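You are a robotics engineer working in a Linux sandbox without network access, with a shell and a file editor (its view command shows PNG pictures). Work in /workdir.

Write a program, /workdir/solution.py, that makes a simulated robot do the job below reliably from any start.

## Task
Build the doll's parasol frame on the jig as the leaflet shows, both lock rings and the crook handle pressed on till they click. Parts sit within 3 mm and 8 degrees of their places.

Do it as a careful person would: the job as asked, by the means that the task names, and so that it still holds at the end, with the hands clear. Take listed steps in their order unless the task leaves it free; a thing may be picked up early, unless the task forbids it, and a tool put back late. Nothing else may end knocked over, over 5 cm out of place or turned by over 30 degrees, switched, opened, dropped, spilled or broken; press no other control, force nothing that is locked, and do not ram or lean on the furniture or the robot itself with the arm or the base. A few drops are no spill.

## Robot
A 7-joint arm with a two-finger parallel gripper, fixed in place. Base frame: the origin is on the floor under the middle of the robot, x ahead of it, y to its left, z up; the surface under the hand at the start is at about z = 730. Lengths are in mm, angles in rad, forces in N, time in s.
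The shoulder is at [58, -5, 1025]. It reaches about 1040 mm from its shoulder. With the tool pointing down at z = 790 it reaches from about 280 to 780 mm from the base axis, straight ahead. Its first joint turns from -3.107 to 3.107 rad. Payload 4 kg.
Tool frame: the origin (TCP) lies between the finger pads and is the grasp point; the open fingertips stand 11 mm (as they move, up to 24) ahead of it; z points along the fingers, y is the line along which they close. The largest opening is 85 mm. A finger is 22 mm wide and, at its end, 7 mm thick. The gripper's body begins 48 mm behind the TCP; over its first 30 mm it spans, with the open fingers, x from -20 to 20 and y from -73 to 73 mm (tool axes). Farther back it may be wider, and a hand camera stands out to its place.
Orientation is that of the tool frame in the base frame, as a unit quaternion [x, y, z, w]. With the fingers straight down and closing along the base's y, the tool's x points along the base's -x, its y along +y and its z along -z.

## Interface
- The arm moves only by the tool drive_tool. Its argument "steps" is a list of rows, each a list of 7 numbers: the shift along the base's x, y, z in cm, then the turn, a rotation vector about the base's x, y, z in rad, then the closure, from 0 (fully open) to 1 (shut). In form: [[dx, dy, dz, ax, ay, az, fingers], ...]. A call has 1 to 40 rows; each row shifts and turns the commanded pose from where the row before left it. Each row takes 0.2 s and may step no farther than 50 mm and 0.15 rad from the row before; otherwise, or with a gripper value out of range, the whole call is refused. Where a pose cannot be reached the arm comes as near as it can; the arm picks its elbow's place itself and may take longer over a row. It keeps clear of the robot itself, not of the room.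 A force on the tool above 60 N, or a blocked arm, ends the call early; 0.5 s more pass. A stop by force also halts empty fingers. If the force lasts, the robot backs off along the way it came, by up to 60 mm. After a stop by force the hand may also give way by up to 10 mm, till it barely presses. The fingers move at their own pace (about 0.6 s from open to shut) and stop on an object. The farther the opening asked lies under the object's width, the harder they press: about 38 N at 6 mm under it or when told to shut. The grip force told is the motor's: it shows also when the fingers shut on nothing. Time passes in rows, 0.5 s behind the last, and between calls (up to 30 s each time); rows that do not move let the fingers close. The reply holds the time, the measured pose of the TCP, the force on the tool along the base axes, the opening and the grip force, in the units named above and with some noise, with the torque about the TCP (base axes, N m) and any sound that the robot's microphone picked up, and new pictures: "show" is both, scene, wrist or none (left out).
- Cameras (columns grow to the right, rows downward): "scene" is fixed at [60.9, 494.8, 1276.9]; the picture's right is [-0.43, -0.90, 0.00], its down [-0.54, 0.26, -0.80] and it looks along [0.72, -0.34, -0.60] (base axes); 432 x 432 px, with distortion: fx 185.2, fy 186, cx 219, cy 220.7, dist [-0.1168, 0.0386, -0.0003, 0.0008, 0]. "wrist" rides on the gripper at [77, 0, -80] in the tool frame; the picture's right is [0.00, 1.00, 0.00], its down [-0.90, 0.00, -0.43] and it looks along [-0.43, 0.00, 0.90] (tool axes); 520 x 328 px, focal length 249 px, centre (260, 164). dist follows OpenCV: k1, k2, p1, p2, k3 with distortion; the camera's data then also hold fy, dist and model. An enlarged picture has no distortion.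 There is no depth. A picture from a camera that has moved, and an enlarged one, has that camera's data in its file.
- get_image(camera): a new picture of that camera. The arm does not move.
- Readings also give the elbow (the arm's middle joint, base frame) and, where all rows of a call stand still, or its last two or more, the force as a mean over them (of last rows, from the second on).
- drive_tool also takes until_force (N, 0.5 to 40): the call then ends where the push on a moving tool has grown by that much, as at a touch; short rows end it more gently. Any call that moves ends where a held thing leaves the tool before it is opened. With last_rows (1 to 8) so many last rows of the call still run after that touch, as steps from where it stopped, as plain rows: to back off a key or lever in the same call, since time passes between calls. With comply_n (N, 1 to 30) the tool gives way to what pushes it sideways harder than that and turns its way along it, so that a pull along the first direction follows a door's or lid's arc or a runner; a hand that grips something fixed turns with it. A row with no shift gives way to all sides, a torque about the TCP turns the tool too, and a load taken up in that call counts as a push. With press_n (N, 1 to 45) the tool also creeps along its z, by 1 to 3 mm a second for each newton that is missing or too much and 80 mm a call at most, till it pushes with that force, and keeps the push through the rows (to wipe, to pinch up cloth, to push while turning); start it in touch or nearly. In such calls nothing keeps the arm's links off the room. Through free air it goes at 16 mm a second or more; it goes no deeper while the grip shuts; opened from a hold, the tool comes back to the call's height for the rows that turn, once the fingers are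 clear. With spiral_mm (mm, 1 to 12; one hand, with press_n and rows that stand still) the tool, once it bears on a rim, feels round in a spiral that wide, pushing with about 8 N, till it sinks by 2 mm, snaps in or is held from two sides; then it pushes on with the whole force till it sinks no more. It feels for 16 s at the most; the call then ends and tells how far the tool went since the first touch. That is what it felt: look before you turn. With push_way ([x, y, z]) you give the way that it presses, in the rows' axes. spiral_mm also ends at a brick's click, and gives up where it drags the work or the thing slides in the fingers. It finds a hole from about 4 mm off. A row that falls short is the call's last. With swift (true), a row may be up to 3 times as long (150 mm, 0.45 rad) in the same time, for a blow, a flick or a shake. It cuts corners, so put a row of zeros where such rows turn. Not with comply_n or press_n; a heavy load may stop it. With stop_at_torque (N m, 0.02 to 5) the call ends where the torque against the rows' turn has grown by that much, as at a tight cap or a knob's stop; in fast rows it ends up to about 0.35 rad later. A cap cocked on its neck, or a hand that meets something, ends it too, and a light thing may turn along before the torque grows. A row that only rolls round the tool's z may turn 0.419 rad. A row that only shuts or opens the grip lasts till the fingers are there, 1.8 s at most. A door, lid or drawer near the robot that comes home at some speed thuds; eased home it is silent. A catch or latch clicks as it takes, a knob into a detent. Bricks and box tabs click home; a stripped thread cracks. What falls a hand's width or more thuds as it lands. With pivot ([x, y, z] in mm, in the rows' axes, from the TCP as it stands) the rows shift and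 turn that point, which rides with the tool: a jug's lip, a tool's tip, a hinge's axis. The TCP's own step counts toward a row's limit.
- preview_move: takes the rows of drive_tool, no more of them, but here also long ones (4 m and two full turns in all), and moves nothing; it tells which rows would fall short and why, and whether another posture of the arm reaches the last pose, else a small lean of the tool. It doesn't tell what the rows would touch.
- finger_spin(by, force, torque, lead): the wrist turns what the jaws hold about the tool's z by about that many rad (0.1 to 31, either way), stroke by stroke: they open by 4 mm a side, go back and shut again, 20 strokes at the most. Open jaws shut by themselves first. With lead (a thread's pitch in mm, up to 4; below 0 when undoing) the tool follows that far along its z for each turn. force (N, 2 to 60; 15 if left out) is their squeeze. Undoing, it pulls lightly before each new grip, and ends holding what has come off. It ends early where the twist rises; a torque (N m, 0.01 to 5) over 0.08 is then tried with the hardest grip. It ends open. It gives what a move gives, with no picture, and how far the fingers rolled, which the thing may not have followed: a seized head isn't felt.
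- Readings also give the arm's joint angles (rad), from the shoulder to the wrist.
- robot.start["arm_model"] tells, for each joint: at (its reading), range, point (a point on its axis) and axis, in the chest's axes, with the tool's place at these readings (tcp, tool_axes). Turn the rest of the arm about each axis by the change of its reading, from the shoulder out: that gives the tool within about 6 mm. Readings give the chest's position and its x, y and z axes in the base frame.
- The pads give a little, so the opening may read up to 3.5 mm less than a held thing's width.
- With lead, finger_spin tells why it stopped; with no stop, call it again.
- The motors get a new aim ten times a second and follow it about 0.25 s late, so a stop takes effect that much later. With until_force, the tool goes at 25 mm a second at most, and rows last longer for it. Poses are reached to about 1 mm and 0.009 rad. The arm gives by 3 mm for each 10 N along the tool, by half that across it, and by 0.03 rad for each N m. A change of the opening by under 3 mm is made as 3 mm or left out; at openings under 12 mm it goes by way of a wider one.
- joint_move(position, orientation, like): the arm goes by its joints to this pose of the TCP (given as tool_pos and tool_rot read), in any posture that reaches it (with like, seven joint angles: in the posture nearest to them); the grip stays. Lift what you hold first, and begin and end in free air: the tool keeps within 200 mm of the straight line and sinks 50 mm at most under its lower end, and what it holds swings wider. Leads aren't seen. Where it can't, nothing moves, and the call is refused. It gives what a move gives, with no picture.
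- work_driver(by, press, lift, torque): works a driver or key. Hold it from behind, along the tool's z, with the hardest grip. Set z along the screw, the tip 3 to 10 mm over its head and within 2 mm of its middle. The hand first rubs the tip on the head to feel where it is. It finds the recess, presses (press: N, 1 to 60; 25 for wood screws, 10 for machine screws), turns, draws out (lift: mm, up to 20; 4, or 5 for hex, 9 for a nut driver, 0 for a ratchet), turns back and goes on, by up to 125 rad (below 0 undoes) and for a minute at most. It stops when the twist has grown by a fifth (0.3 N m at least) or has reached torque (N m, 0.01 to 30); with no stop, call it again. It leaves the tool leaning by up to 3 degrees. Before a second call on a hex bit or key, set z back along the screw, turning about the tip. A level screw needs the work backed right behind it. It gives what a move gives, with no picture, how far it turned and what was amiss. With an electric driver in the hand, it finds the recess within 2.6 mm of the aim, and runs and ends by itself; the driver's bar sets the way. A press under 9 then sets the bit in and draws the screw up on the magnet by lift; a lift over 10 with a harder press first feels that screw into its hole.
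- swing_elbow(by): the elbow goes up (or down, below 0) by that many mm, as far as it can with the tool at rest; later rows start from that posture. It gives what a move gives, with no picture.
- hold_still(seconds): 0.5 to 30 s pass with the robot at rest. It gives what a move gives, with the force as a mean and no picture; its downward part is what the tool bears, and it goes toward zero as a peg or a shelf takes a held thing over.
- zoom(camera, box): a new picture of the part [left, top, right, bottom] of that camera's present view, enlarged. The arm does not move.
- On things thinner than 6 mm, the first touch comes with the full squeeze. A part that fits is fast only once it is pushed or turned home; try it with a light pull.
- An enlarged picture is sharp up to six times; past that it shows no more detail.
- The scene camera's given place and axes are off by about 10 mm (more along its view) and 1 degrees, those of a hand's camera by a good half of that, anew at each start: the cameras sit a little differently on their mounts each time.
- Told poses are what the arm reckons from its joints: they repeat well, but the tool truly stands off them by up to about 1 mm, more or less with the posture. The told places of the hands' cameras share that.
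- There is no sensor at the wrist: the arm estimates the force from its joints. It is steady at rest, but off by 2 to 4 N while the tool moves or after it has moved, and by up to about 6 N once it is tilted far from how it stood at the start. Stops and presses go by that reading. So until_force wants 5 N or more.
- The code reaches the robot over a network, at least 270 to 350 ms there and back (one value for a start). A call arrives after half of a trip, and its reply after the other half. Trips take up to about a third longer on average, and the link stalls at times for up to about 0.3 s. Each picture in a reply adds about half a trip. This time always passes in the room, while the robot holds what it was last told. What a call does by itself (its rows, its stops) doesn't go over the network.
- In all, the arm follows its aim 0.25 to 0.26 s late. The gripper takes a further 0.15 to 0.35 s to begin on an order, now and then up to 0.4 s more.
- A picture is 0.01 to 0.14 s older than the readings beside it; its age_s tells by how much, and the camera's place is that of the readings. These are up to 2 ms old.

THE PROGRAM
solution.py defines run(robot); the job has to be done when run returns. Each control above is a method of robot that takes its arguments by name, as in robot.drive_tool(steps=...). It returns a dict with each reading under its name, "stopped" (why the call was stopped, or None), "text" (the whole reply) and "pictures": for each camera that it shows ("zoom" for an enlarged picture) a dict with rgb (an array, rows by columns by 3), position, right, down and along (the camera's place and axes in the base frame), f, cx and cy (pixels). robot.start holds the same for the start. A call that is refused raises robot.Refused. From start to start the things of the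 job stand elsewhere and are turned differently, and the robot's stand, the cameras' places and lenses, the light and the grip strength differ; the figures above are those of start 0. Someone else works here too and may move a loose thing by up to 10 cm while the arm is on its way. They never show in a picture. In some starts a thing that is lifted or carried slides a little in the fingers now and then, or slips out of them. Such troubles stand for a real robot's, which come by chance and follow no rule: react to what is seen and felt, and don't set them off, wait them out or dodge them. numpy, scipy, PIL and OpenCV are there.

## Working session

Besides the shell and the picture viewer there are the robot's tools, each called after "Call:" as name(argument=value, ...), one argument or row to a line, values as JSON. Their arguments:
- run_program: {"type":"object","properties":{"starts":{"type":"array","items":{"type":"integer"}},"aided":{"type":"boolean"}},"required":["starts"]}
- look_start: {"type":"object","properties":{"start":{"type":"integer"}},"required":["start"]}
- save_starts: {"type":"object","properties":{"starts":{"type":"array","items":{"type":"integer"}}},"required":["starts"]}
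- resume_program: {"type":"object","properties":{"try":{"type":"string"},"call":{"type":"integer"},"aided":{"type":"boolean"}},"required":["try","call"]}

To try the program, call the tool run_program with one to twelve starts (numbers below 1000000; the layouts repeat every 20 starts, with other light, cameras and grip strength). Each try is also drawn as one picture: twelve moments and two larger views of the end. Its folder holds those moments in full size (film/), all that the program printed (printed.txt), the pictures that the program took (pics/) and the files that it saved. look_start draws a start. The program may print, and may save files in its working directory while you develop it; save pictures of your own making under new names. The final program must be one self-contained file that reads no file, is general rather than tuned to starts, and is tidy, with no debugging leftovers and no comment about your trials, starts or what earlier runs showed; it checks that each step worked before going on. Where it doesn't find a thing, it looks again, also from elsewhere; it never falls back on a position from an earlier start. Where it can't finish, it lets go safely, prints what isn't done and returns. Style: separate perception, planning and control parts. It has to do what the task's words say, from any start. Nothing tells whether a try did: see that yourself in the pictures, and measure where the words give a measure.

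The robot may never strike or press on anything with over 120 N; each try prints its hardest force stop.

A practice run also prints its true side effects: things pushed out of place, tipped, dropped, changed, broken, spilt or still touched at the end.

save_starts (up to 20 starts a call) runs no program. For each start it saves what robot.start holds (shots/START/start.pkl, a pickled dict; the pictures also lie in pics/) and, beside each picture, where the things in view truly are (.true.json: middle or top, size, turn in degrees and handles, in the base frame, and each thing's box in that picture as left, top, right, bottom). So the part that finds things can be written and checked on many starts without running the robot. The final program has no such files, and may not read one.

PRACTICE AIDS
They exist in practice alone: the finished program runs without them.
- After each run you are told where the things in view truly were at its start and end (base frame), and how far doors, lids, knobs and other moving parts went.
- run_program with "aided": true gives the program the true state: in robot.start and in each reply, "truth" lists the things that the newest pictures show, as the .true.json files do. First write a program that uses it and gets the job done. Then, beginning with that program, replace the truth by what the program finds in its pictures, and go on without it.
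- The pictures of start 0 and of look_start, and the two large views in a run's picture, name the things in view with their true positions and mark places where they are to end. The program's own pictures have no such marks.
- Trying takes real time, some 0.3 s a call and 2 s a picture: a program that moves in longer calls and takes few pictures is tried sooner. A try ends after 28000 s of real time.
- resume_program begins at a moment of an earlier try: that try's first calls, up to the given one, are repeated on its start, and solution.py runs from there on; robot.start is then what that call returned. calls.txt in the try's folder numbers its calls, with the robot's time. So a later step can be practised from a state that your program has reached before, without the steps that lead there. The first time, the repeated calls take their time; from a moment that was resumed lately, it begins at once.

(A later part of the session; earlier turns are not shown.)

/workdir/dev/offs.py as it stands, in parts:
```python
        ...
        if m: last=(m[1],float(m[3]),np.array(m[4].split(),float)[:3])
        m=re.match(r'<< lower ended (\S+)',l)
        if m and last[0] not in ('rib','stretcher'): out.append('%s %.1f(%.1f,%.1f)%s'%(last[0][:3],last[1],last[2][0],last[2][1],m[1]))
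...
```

```bash
cd /workdir && cat src/50_arm.py src/55_scout.py
```

```text
# ======================================================================================
# Control: the arm, its gripper and its camera
# ======================================================================================

class Setback(Exception):
    """A step did not go as planned; it may be tried again."""


class Impasse(Exception):
    """The job can't go on."""


class Arm:
    def __init__(self, robot):
        self.robot = robot
        self.lens = Lens()
        self.asked_opening = MAX_OPENING
        self.sounds = []
        self._note(robot.start)
        self.aim = self.pose
        self.lens.note(self.pose, robot.start["pictures"]["wrist"])

    def _note(self, reply):
        self.reply = reply
        self.pose = shift(*reply["tool_pos"])
        self.pose[:3, :3] = Rotation.from_quat(reply["tool_rot"]).as_matrix()
        self.joints = np.array(reply["joint angles"], float)
        self.opening = float(reply["width"])
        self.sounds += [line for line in reply.get("text", "").splitlines() if line.startswith("heard")]

    @property
    def clicked(self):
        return any("snap" in sound or "click" in sound for sound in self.sounds)

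    def drive(self, path, **options):
        """Drives a row to each pose of the path. Returns why it stopped short, if it did."""
        closure = float(1 - self.asked_opening / MAX_OPENING)
        for first in range(0, len(path), 40):
            rows, last = [], self.aim
            for pose in path[first:first + 40]:
                turning = rotation_vector(pose[:3, :3] @ last[:3, :3].T)
                rows.append([*map(float, (pose[:3, 3] - last[:3, 3]) / 10), *map(float, turning), closure])
                last = pose
            self._note(self.robot.drive_tool(steps=rows, **options))
            if self.reply["stopped"] or "out of reach" in self.reply["text"]:
                self.aim = self.pose
                return self.reply["stopped"] or "out of reach"
            self.aim = last
        return None

    def move(self, goal, row_shift=ROW_SHIFT):
        """Goes straight to a pose through free air."""
        stopped = self.drive(stretch(self.aim, goal, row_shift))
        if stopped:
            raise Setback(f"the arm stopped on its way: {stopped}")

    def follow(self, route):
        stopped = self.drive(route.first)
        if route.swap and not stopped:
            pose, like = route.swap
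            quaternion = Rotation.from_matrix(pose[:3, :3]).as_quat()
            try:
                self._note(self.robot.joint_move(position=pose[:3, 3].tolist(), orientation=quaternion.tolist(),
                                                 like=like.tolist()))
            except self.robot.Refused as refusal:
                raise Setback(f"the arm can't change its posture: {refusal}") from None
            stopped = self.reply["stopped"]
            self.aim = self.pose if stopped else pose
            stopped = stopped or self.drive(route.last)
        if stopped:
            raise Setback(f"the arm stopped on its way: {stopped}")

    def centre_elbow(self, allowed):
        """Swings the elbow up if it stands farther out to a side than allowed."""
        if elbow_offset(*forward(self.joints[None])[::2])[0] > allowed:
            self._note(self.robot.swing_elbow(by=300))

    def ask_opening(self, opening):
        """Has the fingers go to this opening during the next rows."""
        self.asked_opening = min(opening, MAX_OPENING)

    def set_opening(self, opening):
        self.ask_opening(opening)
        self.drive([self.aim])

    def picture(self, points=None, margin=6.0):
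        """A picture from the hand's camera, enlarged to show these points with a margin (mm) round them."""
        box = None if points is None else self._box(np.atleast_2d(points), margin)
        reply = self.robot.get_image(camera="wrist") if box is None else self.robot.zoom(camera="wrist", box=box)
        picture = reply["pictures"]["wrist" if box is None else "zoom"]
        self.lens.note(self.pose, picture)
        view = View(picture, self.lens, self.opening)
        drift = twist_between(self.aim, view.tool)
        if norm(drift[:3]) < 3:
            self.aim = nudged(self.aim, 0.5 * drift)
        return view

    def _box(self, points, margin):
        whole = self.robot.start["pictures"]["wrist"]
        size = np.array(whole["rgb"].shape[1::-1], float)
        local = apply(inverse(self.aim @ self.lens.told @ self.lens.pose), points)
        depth = np.maximum(local[:, 2:], 30)
        pixels = [whole["cx"], whole["cy"]] + whole["f"] * local[:, :2] / depth
        low = np.clip((pixels - margin * whole["f"] / depth).min(0), 0, size)
        high = np.clip((pixels + margin * whole["f"] / depth).max(0), 0, size)
        share = max(((high - low) / size).max() / 1.1, 1 / 6.6)
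        if share > 0.85:
            return None
        corner = np.clip((low + high - share * size) / 2, 0, (1 - share) * size)
        return [int(value) for value in (*corner, *(corner + share * size))]


# ======================================================================================
# Control: looking round
# ======================================================================================

KIT = {NOTCH: 1, RUNNER: 1, CUP: 1, RING: 2, SLEEVE: 1, COLLAR: 1, CROOK: 1, RIB: 6, STRETCHER: 6}
WORKSPACE = (np.array([300.0, 200.0]), 850, 5)


class Scout:
    """Moves the hand's camera about, and keeps what is known of the things."""

    def __init__(self, arm):
        self.arm = arm
        self.fixtures, self.parts = {}, []
        self.chart = None
        self.done = {}

    @property
    def held(self):
        return next((part for part in self.parts if part.in_hand), None)

    @property
    def jig(self):
        return self.fixtures[JIG]

    def things(self, without=None):
        return [body for body in [*self.fixtures.values(), *self.parts] if body is not without and not body.in_hand]

    def carried(self):
        opening = self.arm.opening if self.held else max(self.arm.opening, self.arm.asked_opening)
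        return hand_bodies(opening) + [self.held] * (self.held is not None)

    def travel(self, work):
        """Goes round all known things to the first of these tool poses, in a posture fit for them all."""
        arm, obstacles = self.arm, Obstacles(self.things())
        for allowed, rise in ((130, 0), (30, 0), (30, 60)):
            clear = raised(way_out(arm.aim, obstacles, self.carried()), rise)
            if clear[2, 3] > arm.aim[2, 3] + 1:
                arm.move(clear, 10)
            arm.centre_elbow(allowed)
            route = plan_route(arm.aim, arm.joints, work, obstacles, self.carried())
            if route:
                return arm.follow(route)
        raise Setback("there is no free route")

    def look(self, points, distance, elevation, side=None, avoid=(), margin=6.0):
        """Goes to see the points from a free viewpoint."""
        points = np.atleast_2d(points)
        middle = (points.min(0) + points.max(0)) / 2
        pose = plan_view(middle, distance, elevation, Obstacles(self.things()), self.arm.joints, self.carried(), side, avoid)
        if pose is None:
            raise Setback("there is no free viewpoint")
        self.travel([pose])
        return self.arm.picture(points, margin)

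    def look_round(self, points, distance, elevations, margin, shunned=()):
        """Views of the points from different sides, and if possible not from the shunned ones."""
        views, middle = [], np.atleast_2d(points).mean(0)
        for elevation in elevations:
            taken = [bearing(view.eye - middle) for view in views]
            views.append(self.look(points, distance, elevation * DEG, avoid=[*taken, *shunned], margin=margin))
        return views

    def overview(self, attempt):
        """Charts the table from a fan of high viewpoints; each attempt has other ones."""
        if not self.held:
            self.arm.ask_opening(MAX_OPENING)
        wider, radius = 12 * (attempt % 4), (540, 470, 600)[attempt % 3]
        sides = np.arange(-42 - wider, 110 + wider, 25) * DEG
        if self.chart is not None and JIG in self.fixtures:
            table = self.chart.places[self.chart.table > 0]
            sides = [side for side in sides if norm(table - 600 * heading(side)[:2]).min() < 60]
        if bearing(self.arm.aim[:3, 3]) > np.mean(sides):
            sides = sides[::-1]
        views = []
        for side in sides:
            self.travel([shift(*(radius * heading(side) + (TABLE_Z + 420) * UP)) @ tool_axes(side + np.pi / 2, -25 * DEG)])
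            views.append(self.arm.picture())
        self.arm.lens.balance(views)
        self.chart = Chart(views, *WORKSPACE)

    def survey(self):
        """Finds the fixtures and all parts."""
        for attempt in range(4):
            self.overview(attempt)
            found = {fixture: self.chart.find_fixture(fixture) for fixture in FIXTURES}
            found = {fixture: Body(fixture.shape, pose) for fixture, (score, pose) in found.items() if score > 0.45}
            if len(found) == len(FIXTURES) or (attempt and {JIG, BOARD, RACK} <= set(found)):
                break
        else:
            raise Impasse("the jig, the board or the rack is nowhere to be seen")
        self.fixtures, self.parts = found, []
        views = self.calibrate()
        for fixture in (BOARD, RACK):
            views.append(self.measure(fixture))
            self.parts += [Part(kind.shape, found[fixture].pose @ place, kind=kind) for kind, place in fixture.holds]
        if LEAFLET in found:
            found[LEAFLET].slack = (12, 20, 0, 0, 0, 0.04)
            fit(self.chart.views, [found[LEAFLET]], reach=10)
        self.jig.pose = self.jig.pose @ turn_z(SIXTH * round(wrap(yaw_of(found[BOARD].pose) - yaw_of(self.jig.pose)) / SIXTH))
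        self.chart = Chart(self.chart.views + views, *WORKSPACE)
        self.search(self.chart, 2)
        self.find_missing()

    def calibrate(self):
        """Finds the jig's exact pose, and how the camera truly sits on the hand."""
        self.jig.slack, lens_slack = (6, 6, 0, 0, 0, 0.04), [6, 6, 10, 0.012, 0.012, 0.012]
        fit(self.chart.views, [self.jig], reach=7, lens_slack=lens_slack, wobble=0.4)
        centre = apply(self.jig.pose, [0, 0, 110])
        views = [self.look(centre, distance, elevation * DEG, bearing(centre) + turned, margin=200)
                 for turned, distance, elevation in ((-2, 200, 52), (-0.9, 290, 62), (0.4, 190, 72), (1.9, 200, 48))]
        fit(views, [self.jig], reach=10, lens_slack=lens_slack, wobble=0.4)
        if self.jig.score < SEEN:
            raise Setback("the jig doesn't look as it should")
        return views

    def measure(self, fixture):
        """Finds the exact pose of the board or the rack, and which way round it stands with its load of parts."""
        body = self.fixtures[fixture]
        slab = Body(Shape().prism(fixture.patch, 0, fixture.level), body.pose, (6, 6, 0, 0, 0, 0.04))
        fit(self.chart.views, [slab], self.things(body), 6)
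        loaded = Body(Shape().add(fixture.shape, np.eye(4)), slab.pose, (2, 2, 0, 0, 0, 0.01))
        for kind, place in fixture.holds:
            loaded.shape.add(kind.shape, place)
        view = self.look(apply(slab.pose, fixture.patch), 330, 80 * DEG, margin=50)
        best_fit([view], loaded, [slab.pose, slab.pose @ turn_z(np.pi)], self.things(body), 4)
        body.pose = loaded.pose
        return view

    def missing(self):
        return [kind for kind, count in KIT.items() for _ in range(count - sum(part.kind is kind for part in self.parts))]

    def forget(self, part):
        self.parts.remove(part)
        self.done = {step: other for step, other in self.done.items() if other is not part}

    def find_missing(self, near=None):
        """Finds the parts whose places aren't known: first round a given place, then all over the table."""
        if near is not None and self.missing():
            near = np.r_[near[:2], TABLE_Z + 30]
            views = self.look_round(near, 270, (70, 66, 66), 300)
            self.review(views)
            self.search(Chart(views, near, 260, 3), 2, near)
        for attempt in range(3):
            if self.missing():
                self.overview(attempt + 1)
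                self.search(self.chart, 2 + attempt, near)

    def search(self, chart, tries, near=None):
        """Looks closely at the places where the chart shows the colours of missing parts."""
        for kind in self.missing():
            known = self.parts + [body for fixture, body in self.fixtures.items() if fixture is LEAFLET]
            masks = [view.uncovered(known) * self.chart.table_in(view) for view in chart.views]
            spots = chart.spots(kind, masks)
            if near is not None:
                spots.sort(key=lambda spot: -spot[0] / (1 + (norm(spot[1][:2] - near[:2]) / 300) ** 2))
            for _, place in spots[:tries]:
                if self.identify(kind, find_bar(kind, chart.views, masks, place) if isinstance(kind, Rod) else place[None]):
                    break

    def look_closely(self, kind, points, margin, count, earlier=()):
        """Close views of a part at these points (its middle, or a rod's two ends), from other sides than the earlier ones."""
        shunned = [bearing(view.eye - points.mean(0)) for view in earlier]
        if isinstance(kind, Rod):
            shunned += [bearing(points[0] - points[1]), bearing(points[1] - points[0])]
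            return self.look_round(points, 150 + 0.6 * kind.radius, (60, 60)[:count], margin, shunned)
        return self.look_round(points, 150 + 1.5 * kind.radius, (70, 60)[-count:], 1.3 * kind.radius + margin, shunned)

    def identify(self, kind, points):
        """Looks closely at these points; if such a part lies there, it is added to the known ones."""
        try:
            views = self.look_closely(kind, points, 22, 2)
            part = locate(kind, views, points.mean(0), self.things())
            if part:
                views += self.look_closely(kind, apply(part.pose, kind.marks), 16, 1, views)
                part = polish(part, views, self.things())
        except Setback:
            return False
        if part is None or any(other.kind is kind and apart(kind, part.pose, other.pose) < 3 for other in self.parts):
            return False
        self.parts.append(part)
        return True

    def unsecured(self):
        """The parts that a knock may shift: the loose ones, and the rods that no lock ring holds yet."""
        rings = sum(step.kind is RING for step in self.done)
        return [part for part in self.parts if part not in self.done.values() or part.kind in (RIB, STRETCHER)[rings:]]

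    def shows(self, views, part, pose):
        """Whether the views show the part in this pose. Also gives the pose in which it fits them best."""
        kind = part.kind
        seen = Part(part.shape, pose, slack_for(kind, (1, 1, 1.5, 0.02, 0.6 / kind.radius, 1.2 / kind.radius)), kind=kind)
        return judge(seen, views, self.things(part), 2) > SEEN and apart(kind, seen.pose, pose) < 4, seen.pose

    def review(self, views):
        """Forgets the unsecured parts that neither these views nor closer ones show where they are thought to be."""
        for part in self.unsecured():
            points = apply(part.pose, part.kind.paint[0][1])
            good = [view for view in views if view.scale_at(part.middle) > 0.7
                    and np.mean(view.frames(view.project(points)) & ~view.hidden(points, self.things(part))) > 0.6]
            if good and not self.shows(good, part, part.pose)[0]:
                if not self.shows(self.look_closely(part.kind, apply(part.pose, part.kind.marks), 16, 2), part, part.pose)[0]:
                    self.forget(part)
```

```bash
cd /workdir && cat src/60_job.py dev/hooks.py dev/resume.py dev/ed.py dev/lg.sh
```

```text
# ======================================================================================
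# Control: taking and placing parts
# ======================================================================================

LOCAL_SLACK = (0.5, 0.5, 0.3, 0, 0, 0)
TOUCH = 8.0
ARM_STIFFNESS = 1.8
REST_HEIGHT = 25.0


class Handler(Scout):
    """Takes parts, measures how they sit in the hand, and sets them down."""

    def __init__(self, arm):
        super().__init__(arm)
        self.grip = None
        self.last_seen = None

    def lose(self, part, reason):
        """Forgets where the part is."""
        self.last_seen = apply(self.arm.pose @ part.pose if part.in_hand else part.pose, part.kind.middle)
        self.forget(part)
        return Setback(f"the {part.kind.name} {reason}")

    def check_hold(self):
        if self.held and self.arm.opening < max(self.grip.width - 4, 0.5 * self.grip.width):
            raise self.lose(self.held, "slipped out of the fingers")

    def take(self, part, way, lift=HOVER):
        arm, grip = self.arm, way.grip
        arm.ask_opening(grip.opening)
        self.travel(way.path)
        part.pose, part.slack = way.pose, sliding_slack(part, way.pose[2, :3], 2, 0.07)
        if judge(part, [arm.picture(apply(part.pose, part.shape.corners))], self.things(), 3) < SEEN:
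            raise self.lose(part, "isn't where it was")
        hover, tool = approach(part.pose @ grip.pose)
        arm.move(hover, 10)
        if arm.drive(along([hover, tool], 5)[1:] + [tool], until_force=TOUCH):
            if gap(arm.pose, tool)[0] > 2:
                raise self.lose(part, "or something near it was in the fingers' way")
        arm.set_opening(0)
        grip = min(filter(None, (grip, grip.settled)), key=lambda option: abs(option.width - arm.opening))
        if abs(arm.opening - grip.width + 0.3) > 1.1 + 0.04 * grip.width:
            arm.set_opening(way.grip.opening)
            raise self.lose(part, "doesn't sit in the fingers as it should")
        part.pose, part.in_hand, self.grip = inverse(grip.pose), True, grip
        arm.move(raised(arm.aim, lift), 10)

    def sight(self, marks=()):
        """Measures how the part sits in the hand. Returns how far the jig now seems to stand off its known pose."""
        part, things = self.held, self.things()
        view = self.arm.picture(np.vstack([apply(self.arm.aim @ part.pose, part.shape.corners), *marks]), 4)
        scale = view.scale_at(view.tool[:3, 3])
        spin = slack_for(part.kind, (0, 0, 0, 0, 0, 0 if isinstance(part.kind, Rod) else 0.1))
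        slid = Body(part.shape, part.pose, sliding_slack(part, part.pose[1, :3], 4, 0.15) + spin, True)
        part.slack = sliding_slack(part, part.pose[1, :3], 0.5, 0.005, 0.3) + spin
        pads = shift(z=fingertip(self.grip.width) - 4)
        for slides in (((0, 0, 0), (4, 0, 0), (-4, 0, 0), (0, 5, 0), (0, -4, 0)),
                       itertools.product((-8, 0, 8), (0, 5, 10), (-0.35, -0.17, 0, 0.17, 0.35))):
            if slid.score < 0.45:
                best_fit([view], slid, [shift(x, 0, z) @ pads @ turn_y(angle) @ inverse(pads) @ part.pose
                                        for x, z, angle in slides], things, 2.5 * scale)
        fit([view], [part], things, 0.8 * scale)
        if slid.score > part.score + 0.05:
            part.pose = slid.pose
        jig = Body(JIG.shape, self.jig.pose, LOCAL_SLACK)
        fit([view], [part, jig], self.things(self.jig), 1.2 * scale)
        return jig.pose @ inverse(self.jig.pose)

    def way_down(self, poses, height):
        """How to lower the held part, as it now sits in the hand, into one of the poses."""
        grip = Grip(inverse(self.held.pose), self.grip.width, 0, self.grip.play)
        return way_to_leave(poses, height, grip, Obstacles(self.things()), self.arm.joints)

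    def lower(self, tool, tight=(), past=2.0):
        """Goes straight down past a tool pose until it feels a touch. Returns how high above the pose it ended."""
        heights = [self.arm.aim[2, 3] - tool[2, 3]]
        self.arm.move(raised(tool, heights[0]), 10)
        self.check_hold()
        while heights[-1] > -past:
            slow = any(-2 < heights[-1] - level < 6 for level in (*tight, 0))
            heights.append(max(heights[-1] - (1.3 if slow else 5), -past))
        self.arm.drive([raised(tool, height) for height in heights[1:]], until_force=TOUCH)
        self.check_hold()
        return self.arm.pose[2, 3] - tool[2, 3]

    def release(self, tool, pose):
        """Opens the fingers at this tool pose, where the part has the given pose, and draws them off."""
        part = self.held
        self.arm.drive(along([self.arm.aim, tool], 5)[1:] + [tool])
        self.arm.set_opening(self.grip.opening)
        part.pose, part.in_hand = pose, False

    def withdraw(self):
        self.arm.move(approach(self.arm.aim)[0], 15)

    def resting_places(self, part):
        return resting_places(part.kind, self.chart, self.fixtures, self.things(part))

    def set_down(self, preferred=()):
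        """Sets the held part down where it can be taken anew, and sees how it has come to lie."""
        part = self.held
        for poses, _ in itertools.chain(preferred, self.resting_places(part)):
            way = self.way_down(poses, REST_HEIGHT)
            if way:
                break
        else:
            self.let_go()
            raise Setback(f"the {part.kind.name} had no good place to rest")
        self.travel(way.path)
        self.sight()
        tool = way.pose @ inverse(part.pose)
        self.release(raised(tool, max(self.lower(tool), 0)), way.pose)
        self.withdraw()
        if min(tilt_of(way.pose @ twin) for twin in part.kind.twins) > 5 * DEG:
            setback = self.lose(part, "isn't where it was set down")
            if not self.identify(part.kind, apply(way.pose, part.kind.marks)):
                raise setback

    def let_go(self):
        """Lays whatever the fingers hold on the bare table."""
        arm = self.arm
        spots = free_spots(self.chart, self.things(), self.jig.pose[:3, 3], 60)
        tools = [level_pose(spot + 28 * UP, 0) @ tool_axes(side) for spot in spots for side in np.arange(4) * np.pi / 2]
        tool = min(tools, key=lambda tool: easiest_posture(tool, arm.joints)[0])
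        self.travel([raised(tool, 90), tool])
        arm.drive(along([arm.aim, tool], 4)[1:], until_force=TOUCH)
        arm.set_opening(arm.opening + 15)
        self.last_seen = arm.pose[:3, 3]
        if self.held:
            self.forget(self.held)
        self.withdraw()


# ======================================================================================
# The job
# ======================================================================================

ATTEMPTS = 8
DITHER = ((0, 0), (0, 0), (0, 1), (0, -1), (1, 0), (-1, 0))


@dataclass(eq=False)
class Step:
    """A part's place on the jig: how high above it the part is lined up, at which heights its way down
    gets tight, whether it must be pressed home till it clicks, and along how many ribs it may point."""
    kind: Kind
    place: np.ndarray
    height: float
    tight: tuple = ()
    clicks: bool = False
    directions: int = 1


def on_stick(kind, z, tight, gap_above=7.0, **manner):
    return Step(kind, shift(z=z), STICK_TOP + gap_above - z, tuple(level - z for level in tight), **manner)


def spokes(kind, z, slope):
    return [Step(kind, turn_z(k * SIXTH) @ shift(PIN_RADIUS, 0, z) @ turn_y(slope), 22.0, (7,)) for k in range(6)]


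LEAFLET_STEPS = [
    on_stick(NOTCH, 34, (200, 170)),
    *spokes(RIB, 44.5, 0.3 * DEG),
    on_stick(RING, 48.5, (58,), clicks=True),
    on_stick(SLEEVE, 58, (200, 170)),
    on_stick(RUNNER, 80, (200, 170)),
    *spokes(STRETCHER, 90.5, 28 * DEG),
    on_stick(RING, 94.5, (124,), clicks=True),
    on_stick(CUP, 160, (190,)),
    on_stick(COLLAR, 173, (200,), gap_above=14),
    on_stick(CROOK, 184, (200,), gap_above=20, clicks=True, directions=6),
]


class Builder(Handler):
    """Works through the leaflet's steps."""

    @property
    def left(self):
        return [step for step in LEAFLET_STEPS if step not in self.done]

    def loose(self, kind):
        parts = [part for part in self.parts if part.kind is kind and part not in self.done.values()]
        return sorted(parts, key=lambda part: norm(part.middle[:2] - SHOULDER[:2]))

    def goals(self, step):
        """The poses in which a part fills the step's place, that of the leaflet first. A rod's pin follows its hub's slot."""
        goal = self.jig.pose @ step.place
        if isinstance(step.kind, Rod):
            hub = next(part for part in self.done.values() if part.kind is (NOTCH if step.kind is RIB else RUNNER))
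            aside = PIN_RADIUS * wrap(yaw_of(hub.pose) - yaw_of(goal), SIXTH)
            goal = goal @ shift(y=aside) @ turn_z(-aside / (118 if step.kind is RIB else 84))
        return [goal @ turn_z(k * SIXTH) @ twin for k in range(step.directions) for twin in step.kind.twins]

    def fetch(self, step):
        """Takes a part for the step with a grip that lets it be put in its place, by way of other grips if need be."""
        for _ in range(5):
            pickups = [Pickup(part, self.things(part), self.arm.joints) for part in self.loose(step.kind)]
            if not pickups:
                raise Setback(f"no {step.kind.name} is to be seen")
            for pickup in pickups:
                way = pickup.way_to(self.goals(step), step.height, lambda grip: grip.settled is None)
                if way:
                    return self.take(pickup.part, way)
                if self.shift_for_new_grip(pickup):
                    break
            else:
                raise self.lose(pickups[0].part, "lies where it can't be gripped")
        raise Setback(f"no good grip on the {step.kind.name} was found")

    def shift_for_new_grip(self, pickup):
        for poses, suits in self.resting_places(pickup.part):
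            way = pickup.way_to(poses, REST_HEIGHT, suits)
            if way:
                self.take(pickup.part, way)
                self.set_down([(poses, suits)])
                return True
        return False

    def put(self, step):
        """Lines the held part up over its place and seats it there."""
        part, goals = self.held, self.goals(step)
        marks = circle(140, 40, 6) if isinstance(step.kind, Rod) else circle(6, STICK_TOP - 12, 4)
        for dither in DITHER:
            way = self.way_down(goals[:len(part.kind.twins)], step.height) or self.way_down(goals, step.height)
            if way is None:
                break
            self.travel(way.path)
            offset = self.sight([apply(self.jig.pose, marks)])
            tool = offset @ way.pose @ shift(*dither) @ inverse(part.pose)
            off, askew = gap(tool, way.path[1])
            if off < 4 and askew < 3 * DEG:
                if self.seat(step, tool, way.pose):
                    return self.check_place(step, offset)
                self.arm.move(raised(tool, step.height), 10)
        self.set_down()
        raise Setback(f"the {part.kind.name} wouldn't go into its place")

    def seat(self, step, tool, pose):
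        """Lowers the held part into its place, presses it home if it has to click, and lets it go there."""
        part = self.held
        self.arm.sounds.clear()
        above = self.lower(tool, step.tight)
        if not (above < 7 and self.press(tool) if step.clicks else above < 2.5):
            return False
        self.release(tool, pose)
        self.done[step] = part
        self.withdraw()
        return True

    def press(self, tool):
        """Pushes down, harder each time, until there is a click or the part sits as low as it would after one."""
        arm = self.arm
        for force in (27, 34, 40):
            if not arm.clicked:
                arm.drive([raised(tool, -depth) for depth in np.arange(1, force / ARM_STIFFNESS + 3, 1.5)], until_force=force)
                arm.drive(along([arm.aim, tool], 5)[1:] + [tool])
        if not arm.clicked:
            self.check_hold()
        return arm.clicked or (arm.pose[2, 3] < tool[2, 3] + 0.8 and arm.reply["force"][2] < 3)

    def check_place(self, step, offset):
        part = self.done[step]
        there, pose = self.shows([self.arm.picture(apply(part.pose, part.shape.corners))], part, offset @ part.pose)
        if not there and not step.clicks:
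            raise self.lose(part, "didn't stay in its place")
        if part.kind.turns > 1:
            part.pose = part.pose @ turn_z(wrap(yaw_of(pose) - yaw_of(part.pose)))

    def finish_in_place(self, step):
        """Sees whether a part for the step has got to its place already, and presses it home if it is a lock ring."""
        goals = self.goals(step)
        for part in self.loose(step.kind):
            if not step.clicks and apart(part.kind, part.pose, goals[0]) < 3:
                self.done[step] = part
            elif part.kind is RING and apart(part.kind, part.pose, goals[0]) < 12:
                way = Pickup(part, self.things(part), self.arm.joints).way_to([part.pose @ twin for twin in part.kind.twins], 0)
                if way:
                    self.take(part, way, lift=0)
                    pose = min(goals, key=lambda goal: gap(goal, way.pose)[1])
                    self.seat(step, pose @ way.grip.pose, pose)

    def inspect(self):
        """Makes sure that the rods which a lock ring is about to hold are all in their places."""
        self.review(self.look_round(apply(self.jig.pose, [0, 0, 50]), 260, (68, 68), 150))
        if self.missing():
            self.last_seen = self.jig.pose[:3, 3]
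            raise Setback(f"a {self.missing()[0].name} is out of its place")

    def advance(self):
        """Does the first step that isn't done."""
        step = self.left[0]
        if not self.held and step.kind is RING:
            self.inspect()
        if not self.held:
            self.finish_in_place(step)
        if step not in self.done:
            if not self.held:
                self.fetch(step)
            self.put(step)

    def recover(self):
        """Gets clear after a setback, and finds what has gone missing."""
        arm = self.arm
        with contextlib.suppress(Setback):
            self.check_hold()
        arm.move(raised(arm.aim, 30), 10)
        if self.parts and not self.held:
            if arm.asked_opening == 0 and arm.opening > 1.5:
                self.let_go()
            self.find_missing(self.last_seen)

    def persist(self, action):
        """Does something; after a setback, recovers and tries it again."""
        for attempt in range(ATTEMPTS):
            try:
                if attempt:
                    self.recover()
                return action()
            except Setback as setback:
                reason = setback
                print(f"Setback: {reason}")
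        raise Impasse(reason)

    def build(self):
        self.persist(self.survey)
        for _ in range(2 * len(LEAFLET_STEPS)):
            if self.left:
                self.persist(self.advance)

    def stand_clear(self):
        """Empties the hand and takes it away from all things."""
        with contextlib.suppress(Setback):
            self.check_hold()
        with contextlib.suppress(Setback):
            if self.held:
                self.let_go()
        with contextlib.suppress(Setback):
            self.arm.move(raised(self.arm.aim, 60))


def run(robot):
    builder = Builder(Arm(robot))
    try:
        builder.build()
    except (Impasse, robot.Refused) as reason:
        print(f"Stopped: {reason}")
    builder.stand_clear()
    print("Not done: " + ", ".join(step.kind.name for step in builder.left) if builder.left else "The frame is built.")


# ---------------- dev hooks ----------------
import pickle, time, re, sys
np.set_printoptions(precision=2, suppress=True, linewidth=200)
_log = open('log.txt', 'a', buffering=1)
def dlog(*a): _log.write(' '.join(map(str, a)) + '\n')
def D6(a, b): return twist_between(a, b) * [1, 1, 1, 57.3, 57.3, 57.3]
class Spy:
    def __init__(s, robot): s._r = robot; s.n = 0; s.t = 0; s.truth = None
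    def __getattr__(s, name):
        f = getattr(s._r, name)
        if name in ('start', 'Refused'): return f
        def g(**kw):
            r = f(**kw); s.n += 1
            s.truth = r.get('truth')
            if 'tool_pos' in r:
                known = ('time', 'tool_pos', 'tool_rot', 'force', 'moment', 'width', 'gripper_force', 'joint angles', 'elbow', 'chest', 'stopped in')
                extra = [l for l in r['text'].split('\n') if l and not l.startswith(known) and not l.startswith(('truth', 'joints allow', 'mean force'))]
                st = kw.get('steps'); s.t = r['time']
                top = ' up%.0f' % (10 * np.cumsum(np.array(st)[:, 2]).max()) if st else ''
                dlog('  #%d %.1fs %s%s%s %s pos %s F %s w %.1f %s %s' % (s.n, r['time'], name, len(st) if st else '', top, {k: v for k, v in kw.items() if k not in ('steps', 'position', 'orientation', 'like')} or '', np.array(r['tool_pos']), np.array(r['force']), r['width'], (r['stopped'] or '').split(';')[0], ' | '.join(extra)[:200]))
            return r
        return g
_fit = fit; _nfit = [0]
def _name(b):
    if getattr(b, 'kind', None): return b.kind.name.replace(' ', '')
    return {id(f.shape): f.name.replace(' ', '') for f in [*FIXTURES, *KIT]}.get(id(b.shape), 'body')
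def _draw(v, bodies, others):
    im = (255 * (v.rgb[..., ::-1] / 255.) ** 0.75).astype(np.uint8).copy()
    for b in bodies:
        pts, px, n = v.edge_samples(b, [*bodies, *others], 4)
        if not len(pts): continue
        w, s = v.steps(px, n, 3); ok = (s * np.exp(-0.5 * w ** 2)).max(1) > 0.3
        for p, o in zip(np.round(px).astype(int), ok): im[p[1], p[0]] = (0, 255, 0) if o else (255, 0, 255)
    return im
def _save(views, bodies, others, caller):
    for k, v in enumerate(views):
        cv2.imwrite('f%03d%s_%s_%s.jpg' % (_nfit[0], 'abcdefghijklmnop'[k] if len(views) > 1 else '', caller, _name(bodies[0])), _draw(v, bodies, [o for o in others if o not in bodies]), [1, 92])
def fit(views, bodies, others=(), *a, **kw):
    caller = sys._getframe(1).f_code.co_name
    before = [b.pose for b in bodies]; out = _fit(views, bodies, others, *a, **kw)
    if caller in ('best_fit', 'judge') or (caller == 'sight' and len(bodies) == 1): return out
    _nfit[0] += 1
    dlog('fit%d %s' % (_nfit[0], caller), *['%s %.2f d %s' % (_name(b), b.score, D6(p, b.pose)) for b, p in zip(bodies, before)])
    if caller == 'sight': dlog('    in hand off grip', D6(inverse(BUILDER[0].grip.pose), bodies[0].pose))
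    if kw.get('lens_slack') is not None: dlog('  lens', D6(np.eye(4), views[0].lens.pose), 'told', D6(NOMINAL_MOUNT, views[0].lens.told))
    _save(views, bodies, others, caller)
    return out
_judge = judge; _trials = []
def judge(part, views, others, reach):
    caller = sys._getframe(1).f_code.co_name; before = part.pose
    w = _judge(part, views, others, reach)
    if caller == 'best_trial': _trials.append((w, part)); return w
    if caller == 'shows': caller = sys._getframe(2).f_code.co_name
    _nfit[0] += 1
    dlog('fit%d %s %s worth %.2f edge %.2f d %s' % (_nfit[0], caller, _name(part), w, part.score, D6(before, part.pose)))
    if caller != 'review' or w < 0.7: _save(views, [part], others, caller)
    return w
_locate = locate
def locate(kind, views, place, others):
    _trials.clear(); t = time.process_time(); p = _locate(kind, views, place, others); _nfit[0] += 1
    _trials.sort(key=lambda t: -t[0]); b = p or _trials[0][1]
    dlog('fit%d locate %s %s mid %s up %s cpu %.1f |' % (_nfit[0], kind.name, 'FOUND' if p else 'none', b.middle, b.pose[2, :3], time.process_time() - t), *['%.2f/%.2f/%.0f%s' % (w, t.score, apart(kind, t.pose, b.pose), '*' * (t is p)) for w, t in _trials[:6]])
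    _save(views, [b], others, 'locate')
    return p
_polish = polish
def polish(part, views, others):
    _trials.clear(); t = time.process_time(); p = _polish(part, views, others); _nfit[0] += 1
    _trials.sort(key=lambda t: -t[0]); b = p or _trials[0][1]
    dlog('fit%d polish %s %s mid %s up %s moved %.0f cpu %.1f |' % (_nfit[0], part.kind.name, 'FOUND' if p else 'none', b.middle, b.pose[2, :3], apart(b.kind, b.pose, part.pose), time.process_time() - t), *['%.2f/%.2f' % (w, t.score) for w, t in _trials[:1]], 'rival', *['%.2f/%.0f' % (w, apart(b.kind, t.pose, b.pose)) for w, t in _trials if apart(b.kind, t.pose, b.pose) > 3][:2])
    _save(views, [b], others, 'polish')
    return p
_best_fit = best_fit
def best_fit(views, body, poses, others, reach):
    caller = sys._getframe(1).f_code.co_name
    T = _best_fit(views, body, poses, others, reach)
    dlog('  best %s %s %.2f d %s |' % (caller, _name(body), body.score, D6(poses[len(poses) // 2 if len(poses) > 9 else 0], body.pose)), *['%.2f' % t.score for t in T[:6]])
    return T
_picture = Arm.picture; _npic = [0]
def _pic(self, *a, **kw):
    aim = self.aim; v = _picture(self, *a, **kw); _npic[0] += 1
    dlog('  pic%d #%d zoom %.1f view-aim %s q %s' % (_npic[0], self.robot.n, v.focal / 249.1, v.tool[:3, 3] - aim[:3, 3], self.joints))
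    B = BUILDER[0]; done = {id(p): LEAFLET_STEPS.index(s) for s, p in B.done.items()}
    state = [(_name(b), b.pose, b.in_hand, done.get(id(b))) for b in [*B.fixtures.values(), *B.parts]]
    cam = v.told; L = self.lens
    pickle.dump(dict(png=cv2.imencode('.png', v.rgb)[1], f=v.focal, cx=v.centre[0], cy=v.centre[1], position=cam[:3, 3], right=cam[:3, 0], down=cam[:3, 1], along=cam[:3, 2], width=self.opening, lens=(L.pose, np.median(L.told_places, 0), L.table_tone), state=state, call=self.robot.n, truth=self.robot.truth, grip=B.grip and (B.grip.pose, B.grip.width, B.grip.play), asked=self.asked_opening), open('v%03d.pkl' % _npic[0], 'wb'))
    return v
Arm.picture = _pic
BUILDER = [None]
_init = Builder.__init__
def _binit(self, arm):
    BUILDER[0] = self; arm.robot = Spy(arm.robot); _init(self, arm)
Builder.__init__ = _binit
def _wrap(cls, name, describe):
    f = getattr(cls, name)
    def g(self, *a, **kw):
        t = time.process_time(); d = describe(self, *a, **kw)
        if d is not None: dlog('>> %s %s' % (name, d))
        try: r = f(self, *a, **kw)
        except (Setback, Impasse) as e:
            if not hasattr(e, 'told'): e.told = dlog('!! %s: %s' % (name, e))
            raise
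        if name in ('lower', 'press'): dlog('<< %s ended %.1f %s' % (name, r, self.arm.sounds))
        if name == 'advance': dlog('<< advance cpu %.1f' % (time.process_time() - t))
        return r
    setattr(cls, name, g)
def _grip(g): return 'w %.1f at %s z %s cost %.1f%s' % (g.width, g.pose[:3, 3].round(), g.pose[:3, 2], g.cost, ' askew' * bool(g.settled))
_wrap(Builder, 'advance', lambda s: '========== %d %s' % (LEAFLET_STEPS.index(s.left[0]), s.left[0].kind.name))
_wrap(Builder, 'take', lambda s, p, w, **k: '%s at %s up %s %s waycost %.1f' % (p.kind.name, p.middle.round(), p.pose[2, :3], _grip(w.grip), w.cost))
for _n in ('set_down', 'recover', 'overview', 'inspect', 'let_go'): _wrap(Builder, _n, lambda s, *a, **k: '')
for _n in ('lower', 'press', 'put'): _wrap(Builder, _n, lambda s, *a, **k: None)
_wrap(Builder, 'release', lambda s, t, p: 'at %s up %s tool z %s' % (p[:3, 3].round(), p[2, :3], t[:3, 2]))
_wrap(Builder, 'identify', lambda s, k, p: '%s %s' % (k.name, p.round().tolist()))
_wrap(Builder, 'forget', lambda s, p: '%s %s' % (p.kind.name, p.middle.round()))
_print = print
def print(*a): dlog('PRINT', *a); _print(*[str(x)[:110] for x in a])


# ---------------- dev resume ----------------
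import glob
_SH={f.name:f for f in FIXTURES}
_KI={k.name.replace(' ',''):k for k in KIT}
def _load(run,n):
    d=pickle.load(open('/workdir/runs/%s/v%03d.pkl'%(run,n),'rb')); d['rgb']=cv2.imdecode(d['png'],1); return d
def restore(robot,run,n,charts=11):
    d=_load(run,n)
    if 'wrist' not in robot.start.get('pictures',{}):
        robot.start.setdefault('pictures',{}).update(robot.get_image(camera='wrist')['pictures'])
    if 'tool_pos' not in robot.start or 'joint angles' not in robot.start:
        robot.start.update({k:v for k,v in robot.hold_still(seconds=0.5).items() if k!='pictures'})
    B=Builder(Arm(robot)); L=B.arm.lens; L.pose,L.told_places,L.table_tone=d['lens'][0],[d['lens'][1]]*15,d['lens'][2]
    B.arm.asked_opening=d['asked']
    if d['grip']: B.grip=Grip(d['grip'][0],d['grip'][1],0,d['grip'][2])
    for a,p,h,pl in d['state']:
        if a in _SH: B.fixtures[_SH[a]]=Body(_SH[a].shape,p)
        else:
            B.parts.append(Part(_KI[a].shape,p,in_hand=h,kind=_KI[a]))
            if pl is not None: B.done[LEAFLET_STEPS[pl]]=B.parts[-1]
    B.chart=Chart([View(_load(run,k),L,85) for k in range(1,charts+1)],*WORKSPACE)
    B.survey=lambda:None
    return B
def sub(f,a,b):
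    f='/workdir/'+f; s=open(f).read(); assert s.count(a)==1,(f,s.count(a),a); open(f,'w').write(s.replace(a,b))
def between(f,a,b,new):
    f='/workdir/'+f; s=open(f).read(); i=s.index(a); j=s.index(b,i) if b else len(s); open(f,'w').write(s[:i]+new+s[j:])
G,M,P,F,O,H,A,S,J=['src/'+n for n in ('00_geometry.py','10_models.py','20_fitting.py','30_finding.py','40_motion.py','45_handling.py','50_arm.py','55_scout.py','60_job.py')]
D='dev/hooks.py'
#!/bin/bash
# lg.sh run [from] [to] : brief log
grep -v "^  pic\|^<< advance\|^  best" runs/$1/log.txt | grep -v "^  #" | sed 's/  */ /g; s/\[ /[/g' | cut -c1-${W:-170} | sed -n "${2:-1},${3:-999}p"
```

```bash
cd /workdir && for s in 0 1 2 6 7 10 15 17; do echo "== $s"; grep -c PRINT runs/022_start$s/log.txt; grep "PRINT" runs/022_start$s/log.txt | cut -c1-100 | sort | uniq -c; done; for s in 0 1 2 7 10 17; do echo "== $s"; grep "lower ended\|==========" runs/022_start$s/log.txt | sed 's/>> advance ========== //; s/<< lower ended //; s/\[\]//' | tr '\n' ' ' | cut -c1-900; echo; done
```

```text
== 0
5
      1 PRINT Setback: the stretcher had no good place to rest
      3 PRINT Setback: the stretcher wouldn't go into its place
      1 PRINT The frame is built.
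== 1
2
      1 PRINT Setback: the arm stopped on its way: stopped in row 22: the held thing left the tool; the comm
      1 PRINT The frame is built.
== 2
3
      1 PRINT Setback: the stretcher had no good place to rest
      1 PRINT Setback: the stretcher wouldn't go into its place
      1 PRINT The frame is built.
== 6
14
      1 PRINT Not done: stretcher, stretcher, lock ring, tip cup, collar, crook handle
      1 PRINT Setback: a stretcher is out of its place
      1 PRINT Setback: the lock ring wouldn't go into its place
      1 PRINT Setback: the rib wouldn't go into its place
      4 PRINT Setback: the stretcher had no good place to rest
      1 PRINT Setback: the stretcher or something near it was in the fingers' way
      4 PRINT Setback: the stretcher wouldn't go into its place
      1 PRINT Stopped: the stretcher had no good place to rest
== 7
4
      1 PRINT Setback: the stretcher had no good place to rest
      1 PRINT Setback: the stretcher isn't where it was
      1 PRINT Setback: the stretcher wouldn't go into its place
      1 PRINT The frame is built.
== 10
2
      1 PRINT Setback: the arm stopped on its way: stopped in row 6: the held thing left the tool; the comma
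      1 PRINT The frame is built.
== 15
12
      1 PRINT Not done: lock ring, tip cup, collar, crook handle
      1 PRINT Setback: the arm stopped on its way: stopped in row 16: the held thing left the tool; the comm
      8 PRINT Setback: the lock ring lies where it can't be gripped
      1 PRINT Setback: the sleeve wouldn't go into its place
      1 PRINT Stopped: the lock ring lies where it can't be gripped
== 17
4
      2 PRINT Setback: the stretcher had no good place to rest
      1 PRINT Setback: the stretcher wouldn't go into its place
      1 PRINT The frame is built.
== 0
0 notch -0.2  1 rib -0.5  2 rib -0.7  3 rib -0.2  4 rib 0.2  5 rib -0.5  6 rib -0.1  7 lock ring 1.2  8 sleeve 0.2  9 runner -0.0  10 stretcher 3.6  13.3  0.8  10 stretcher 5.0  10 stretcher -0.9  11 stretcher 2.7  3.4  3.8  3.6  4.0  3.3  3.9  11 stretcher 2.7  2.7  3.1  3.0  3.2  2.9  1.5  11 stretcher 1.7  12 stretcher 0.1  13 stretcher 0.8  14 stretcher 0.4  15 stretcher 0.4  16 lock ring 0.9  17 tip cup 1.1  18 collar 0.8  19 crook handle 0.7  

== 1
0 notch 0 notch -0.1  1 rib -0.3  2 rib 0.6  3 rib 0.3  4 rib 0.6  5 rib 2.0  6 rib 1.6  7 lock ring 1.5  8 sleeve 0.2  9 runner -0.2  10 stretcher -2.8  11 stretcher -0.1  12 stretcher 0.1  13 stretcher 0.3  14 stretcher -0.3  15 stretcher -0.1  16 lock ring 1.0  17 tip cup -0.1  18 collar 0.4  19 crook handle -0.1  

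== 2
0 notch 0.2  1 rib 0.1  2 rib 0.3  3 rib 2.1  4 rib 1.8  5 rib 0.6  6 rib 0.1  0.7  7 lock ring 0.8  8 sleeve 0.2  9 runner -1.0  10 stretcher 6.3  6.5  6.9  5.4  10 stretcher 6.0  10 stretcher 12.2  2.2  11 stretcher 1.4  12 stretcher 1.1  13 stretcher -0.4  14 stretcher 0.7  15 stretcher 0.5  16 lock ring 1.1  17 tip cup -0.4  18 collar 0.6  19 crook handle 0.3  

== 7
0 notch 0.2  1 rib 0.8  2 rib 0.8  3 rib 0.2  4 rib 0.4  5 rib -0.0  6 rib 1.8  7 lock ring 1.6  8 sleeve 0.5  9 runner 0.2  10 stretcher 0.3  11 stretcher 11 stretcher 11 stretcher 2.4  12 stretcher 6.3  12 stretcher -0.0  13 stretcher 0.9  14 stretcher 1.9  15 stretcher 0.6  16 lock ring 1.6  17 tip cup 0.1  18 collar -0.1  19 crook handle 0.2  

== 10
0 notch 0.1  1 rib 0.2  2 rib -0.3  3 rib 3 rib -0.2  4 rib 0.3  5 rib -0.9  6 rib -0.6  -0.6  7 lock ring 1.5  8 sleeve -0.0  9 runner -0.0  10 stretcher -0.8  11 stretcher 0.6  12 stretcher -0.1  13 stretcher 1.4  14 stretcher 0.7  15 stretcher -0.3  16 lock ring 1.1  17 tip cup 1.9 ['heard: snap'] 0.3  18 collar 0.4  19 crook handle 0.1  

== 17
0 notch -0.1  1 rib -0.1  2 rib 0.3  3 rib -0.3  4 rib 0.1  5 rib -1.6  6 rib 1.4  7 lock ring 1.3  8 sleeve 0.0  9 runner -0.2  10 stretcher 19.2  10 stretcher 7.5  10 stretcher 10 stretcher -0.8  11 stretcher 0.8  12 stretcher 0.2  13 stretcher 0.5  14 stretcher 0.4  15 stretcher 1.0  16 lock ring 1.3  17 tip cup 0.2  18 collar 0.3  19 crook handle -0.1  
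```

```bash
cd /workdir && sed -n '/========== 10 stretcher/,/========== 12 stretcher/p' runs/022_start0/log.txt | grep -v "^<< advance" | sed 's/  */ /g; s/\[ /[/g' | cut -c1-175 | sed -n '1,45p'
```

```text
>> advance ========== 10 stretcher
>> take stretcher at [450. 332. 755.] up [0. 0. 1.] w 3.9 at [38. 0. 20.] z [0.34 -0. -0.94] cost 0.0 waycost 0.4
 #198 509.2s drive_tool26 up74 pos [446.5 331.9 812.2] F [-1.5 -0.8 -0.3] w 15.8 
 pic55 #199 zoom 2.4 view-aim [0.67 0.01 -0.15] q [0.89 0.64 0.06 1.91 0.55 0.39 -1.24]
fit58 take stretcher worth 1.20 edge 0.88 d [-0.4 0.25 -0.25 0.13 -0.01 -0.04]
 #200 511.0s drive_tool2 up-0 pos [445.6 332.6 812.8] F [-1. -1.3 -0.3] w 15.8 
 #201 513.6s drive_tool9 up-5 {'until_force': 8.0} pos [446.1 332.6 775.4] F [-0.5 -0.5 -0.7] w 15.8 
 #202 515.0s drive_tool1 up0 pos [446. 332.4 775.3] F [-0.5 -0.5 -0.6] w 4.0 
 #203 517.0s drive_tool6 up38 pos [446.2 332.3 813.5] F [-1.4 -0.7 -0.8] w 4.0 
 #204 524.6s drive_tool30 up30 pos [552.8 61.9 841.5] F [-1.8 0.4 -2.6] w 4.0 
 pic56 #205 zoom 1.2 view-aim [0.47 0.06 -0.35] q [0.1 0.66 0.11 1.64 -0.28 0.86 -1.4 ]
 best sight stretcher 0.82 d [-0.36 -0.54 10.65 -0.39 -5.23 -0.23] | 0.81 0.82 0.81 0.76 0.82
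fit59 sight stretcher 0.82 d [-0.14 -0.14 0.12 -0.17 0.21 0.14] jig 0.81 d [-0.12 -0.14 0.4 0. 0. 0. ]
 in hand off grip [-0.51 -0.68 10.75 -0.57 -5.02 -0.1 ]
 #206 527.1s drive_tool3 up-3 pos [553.5 64.1 829.1] F [0.2 -3.6 1.3] w 4.0 
 pic57 #207 zoom 1.0 view-aim [0.64 -3.1 0.12] q [0.02 0.68 0.05 1.66 -0.35 0.83 -1.31]
 best sight stretcher 0.81 d [-0.87 0.94 -7.25 0.07 5.32 -0.16] | 0.81 0.81 0.78 0.82 0.78
fit60 sight stretcher 0.84 d [-0.04 -0.08 0.02 0.11 0.05 0.07] jig 0.79 d [-0.28 -0.01 0.39 0. 0. 0. ]
 in hand off grip [-0.78 0.11 3.47 -0.39 0.35 -0.22]
 #208 529.8s drive_tool5 up30 pos [552.8 67.3 859. ] F [0.9 -0.9 -1.8] w 4.0 
 #209 533.8s drive_tool15 up-1 pos [552.5 63.3 838.8] F [1.6 -1.3 -1.1] w 4.0 
 pic58 #210 zoom 1.0 view-aim [-0.12 0.62 -0.25] q [0.11 0.66 0.1 1.64 -0.26 0.85 -1.42]
 best sight stretcher 0.78 d [0.01 0.23 0.95 0.14 0.89 -0.17] | 0.78 0.79 0.78 0.78 0.77
fit61 sight stretcher 0.77 d [0.03 0.15 0.35 0.08 -0. -0.15] jig 0.81 d [-0.42 0.04 0.33 0. 0. 0. ]
 in hand off grip [-0.81 0.34 4.47 -0.11 0.45 -0.4 ]
 #211 535.8s drive_tool2 up0 pos [553.9 63.4 838.6] F [1. -0.6 -0.9] w 4.0 
 #212 539.4s drive_tool14 up-5 {'until_force': 8.0} pos [553.1 63.2 820.3] F [0.6 -0.1 0.3] w 4.0 stopped in row 13: the force on the tool changed by as much as was asked 
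<< lower ended 3.6 []
 #213 541.0s drive_tool4 up18 pos [554.5 63.5 838.9] F [0.2 -0.9 -1.2] w 4.0 
 #214 542.6s drive_tool4 up20 pos [553.6 63.2 857.9] F [0.6 -0.8 -1.2] w 4.0 
 #215 544.1s drive_tool3 up-5 pos [553.3 63.3 837.8] F [0.7 -0.9 -0.1] w 4.0 
 pic59 #216 zoom 1.0 view-aim [0.93 0.43 -0.31] q [0.11 0.67 0.11 1.65 -0.27 0.84 -1.41]
 best sight stretcher 0.78 d [0.64 -0.54 0.66 -0.1 -7.21 0.01] | 0.78 0.78 0.77 0.79 0.75
fit62 sight stretcher 0.74 d [0.01 -0.03 -0.16 -0.1 0.17 0.06] jig 0.80 d [-0.4 0.01 0.35 0. 0. 0. ]
 in hand off grip [-0.14 -0.24 4.97 -0.34 -6.58 -0.33]
 #217 546.5s drive_tool3 up-1 pos [553.5 64.2 833.7] F [1.4 -1.9 -0.6] w 4.0 
 pic60 #218 zoom 1.0 view-aim [0.64 -0.45 0.51] q [-0.02 0.68 0.02 1.66 -0.37 0.84 -1.28]
 best sight stretcher 0.76 d [1.13 -0.35 1.83 -0.12 -3.49 0.12] | 0.80 0.78 0.74 0.79 0.76
fit63 sight stretcher 0.74 d [0.03 -0.11 0.15 -0.17 -0.47 0.07] jig 0.81 d [-0.21 0.06 0.49 0. 0. 0. ]
 in hand off grip [-0.2 -0.6 5.73 -0.71 -7.02 -0.14]
 #219 548.6s drive_tool2 up0 pos [553.1 64.1 833.6] F [1.4 -1.3 -0.8] w 4.0 
 #220 550.3s drive_tool11 up-5 {'until_force': 8.0} pos [553.1 64.2 823.6] F [1. -0.4 0.7] w 4.0 stopped in row 4: the force on the tool changed by as much as was asked 
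<< lower ended 13.3 []
 #221 551.7s drive_tool3 up9 pos [553.5 64.2 832.2] F [0.5 -2.4 -0.2] w 4.0 
 #222 553.0s drive_tool2 up-0 pos [553.8 64.2 832.2] F [0.3 -2.6 -0.7] w 4.0 
```

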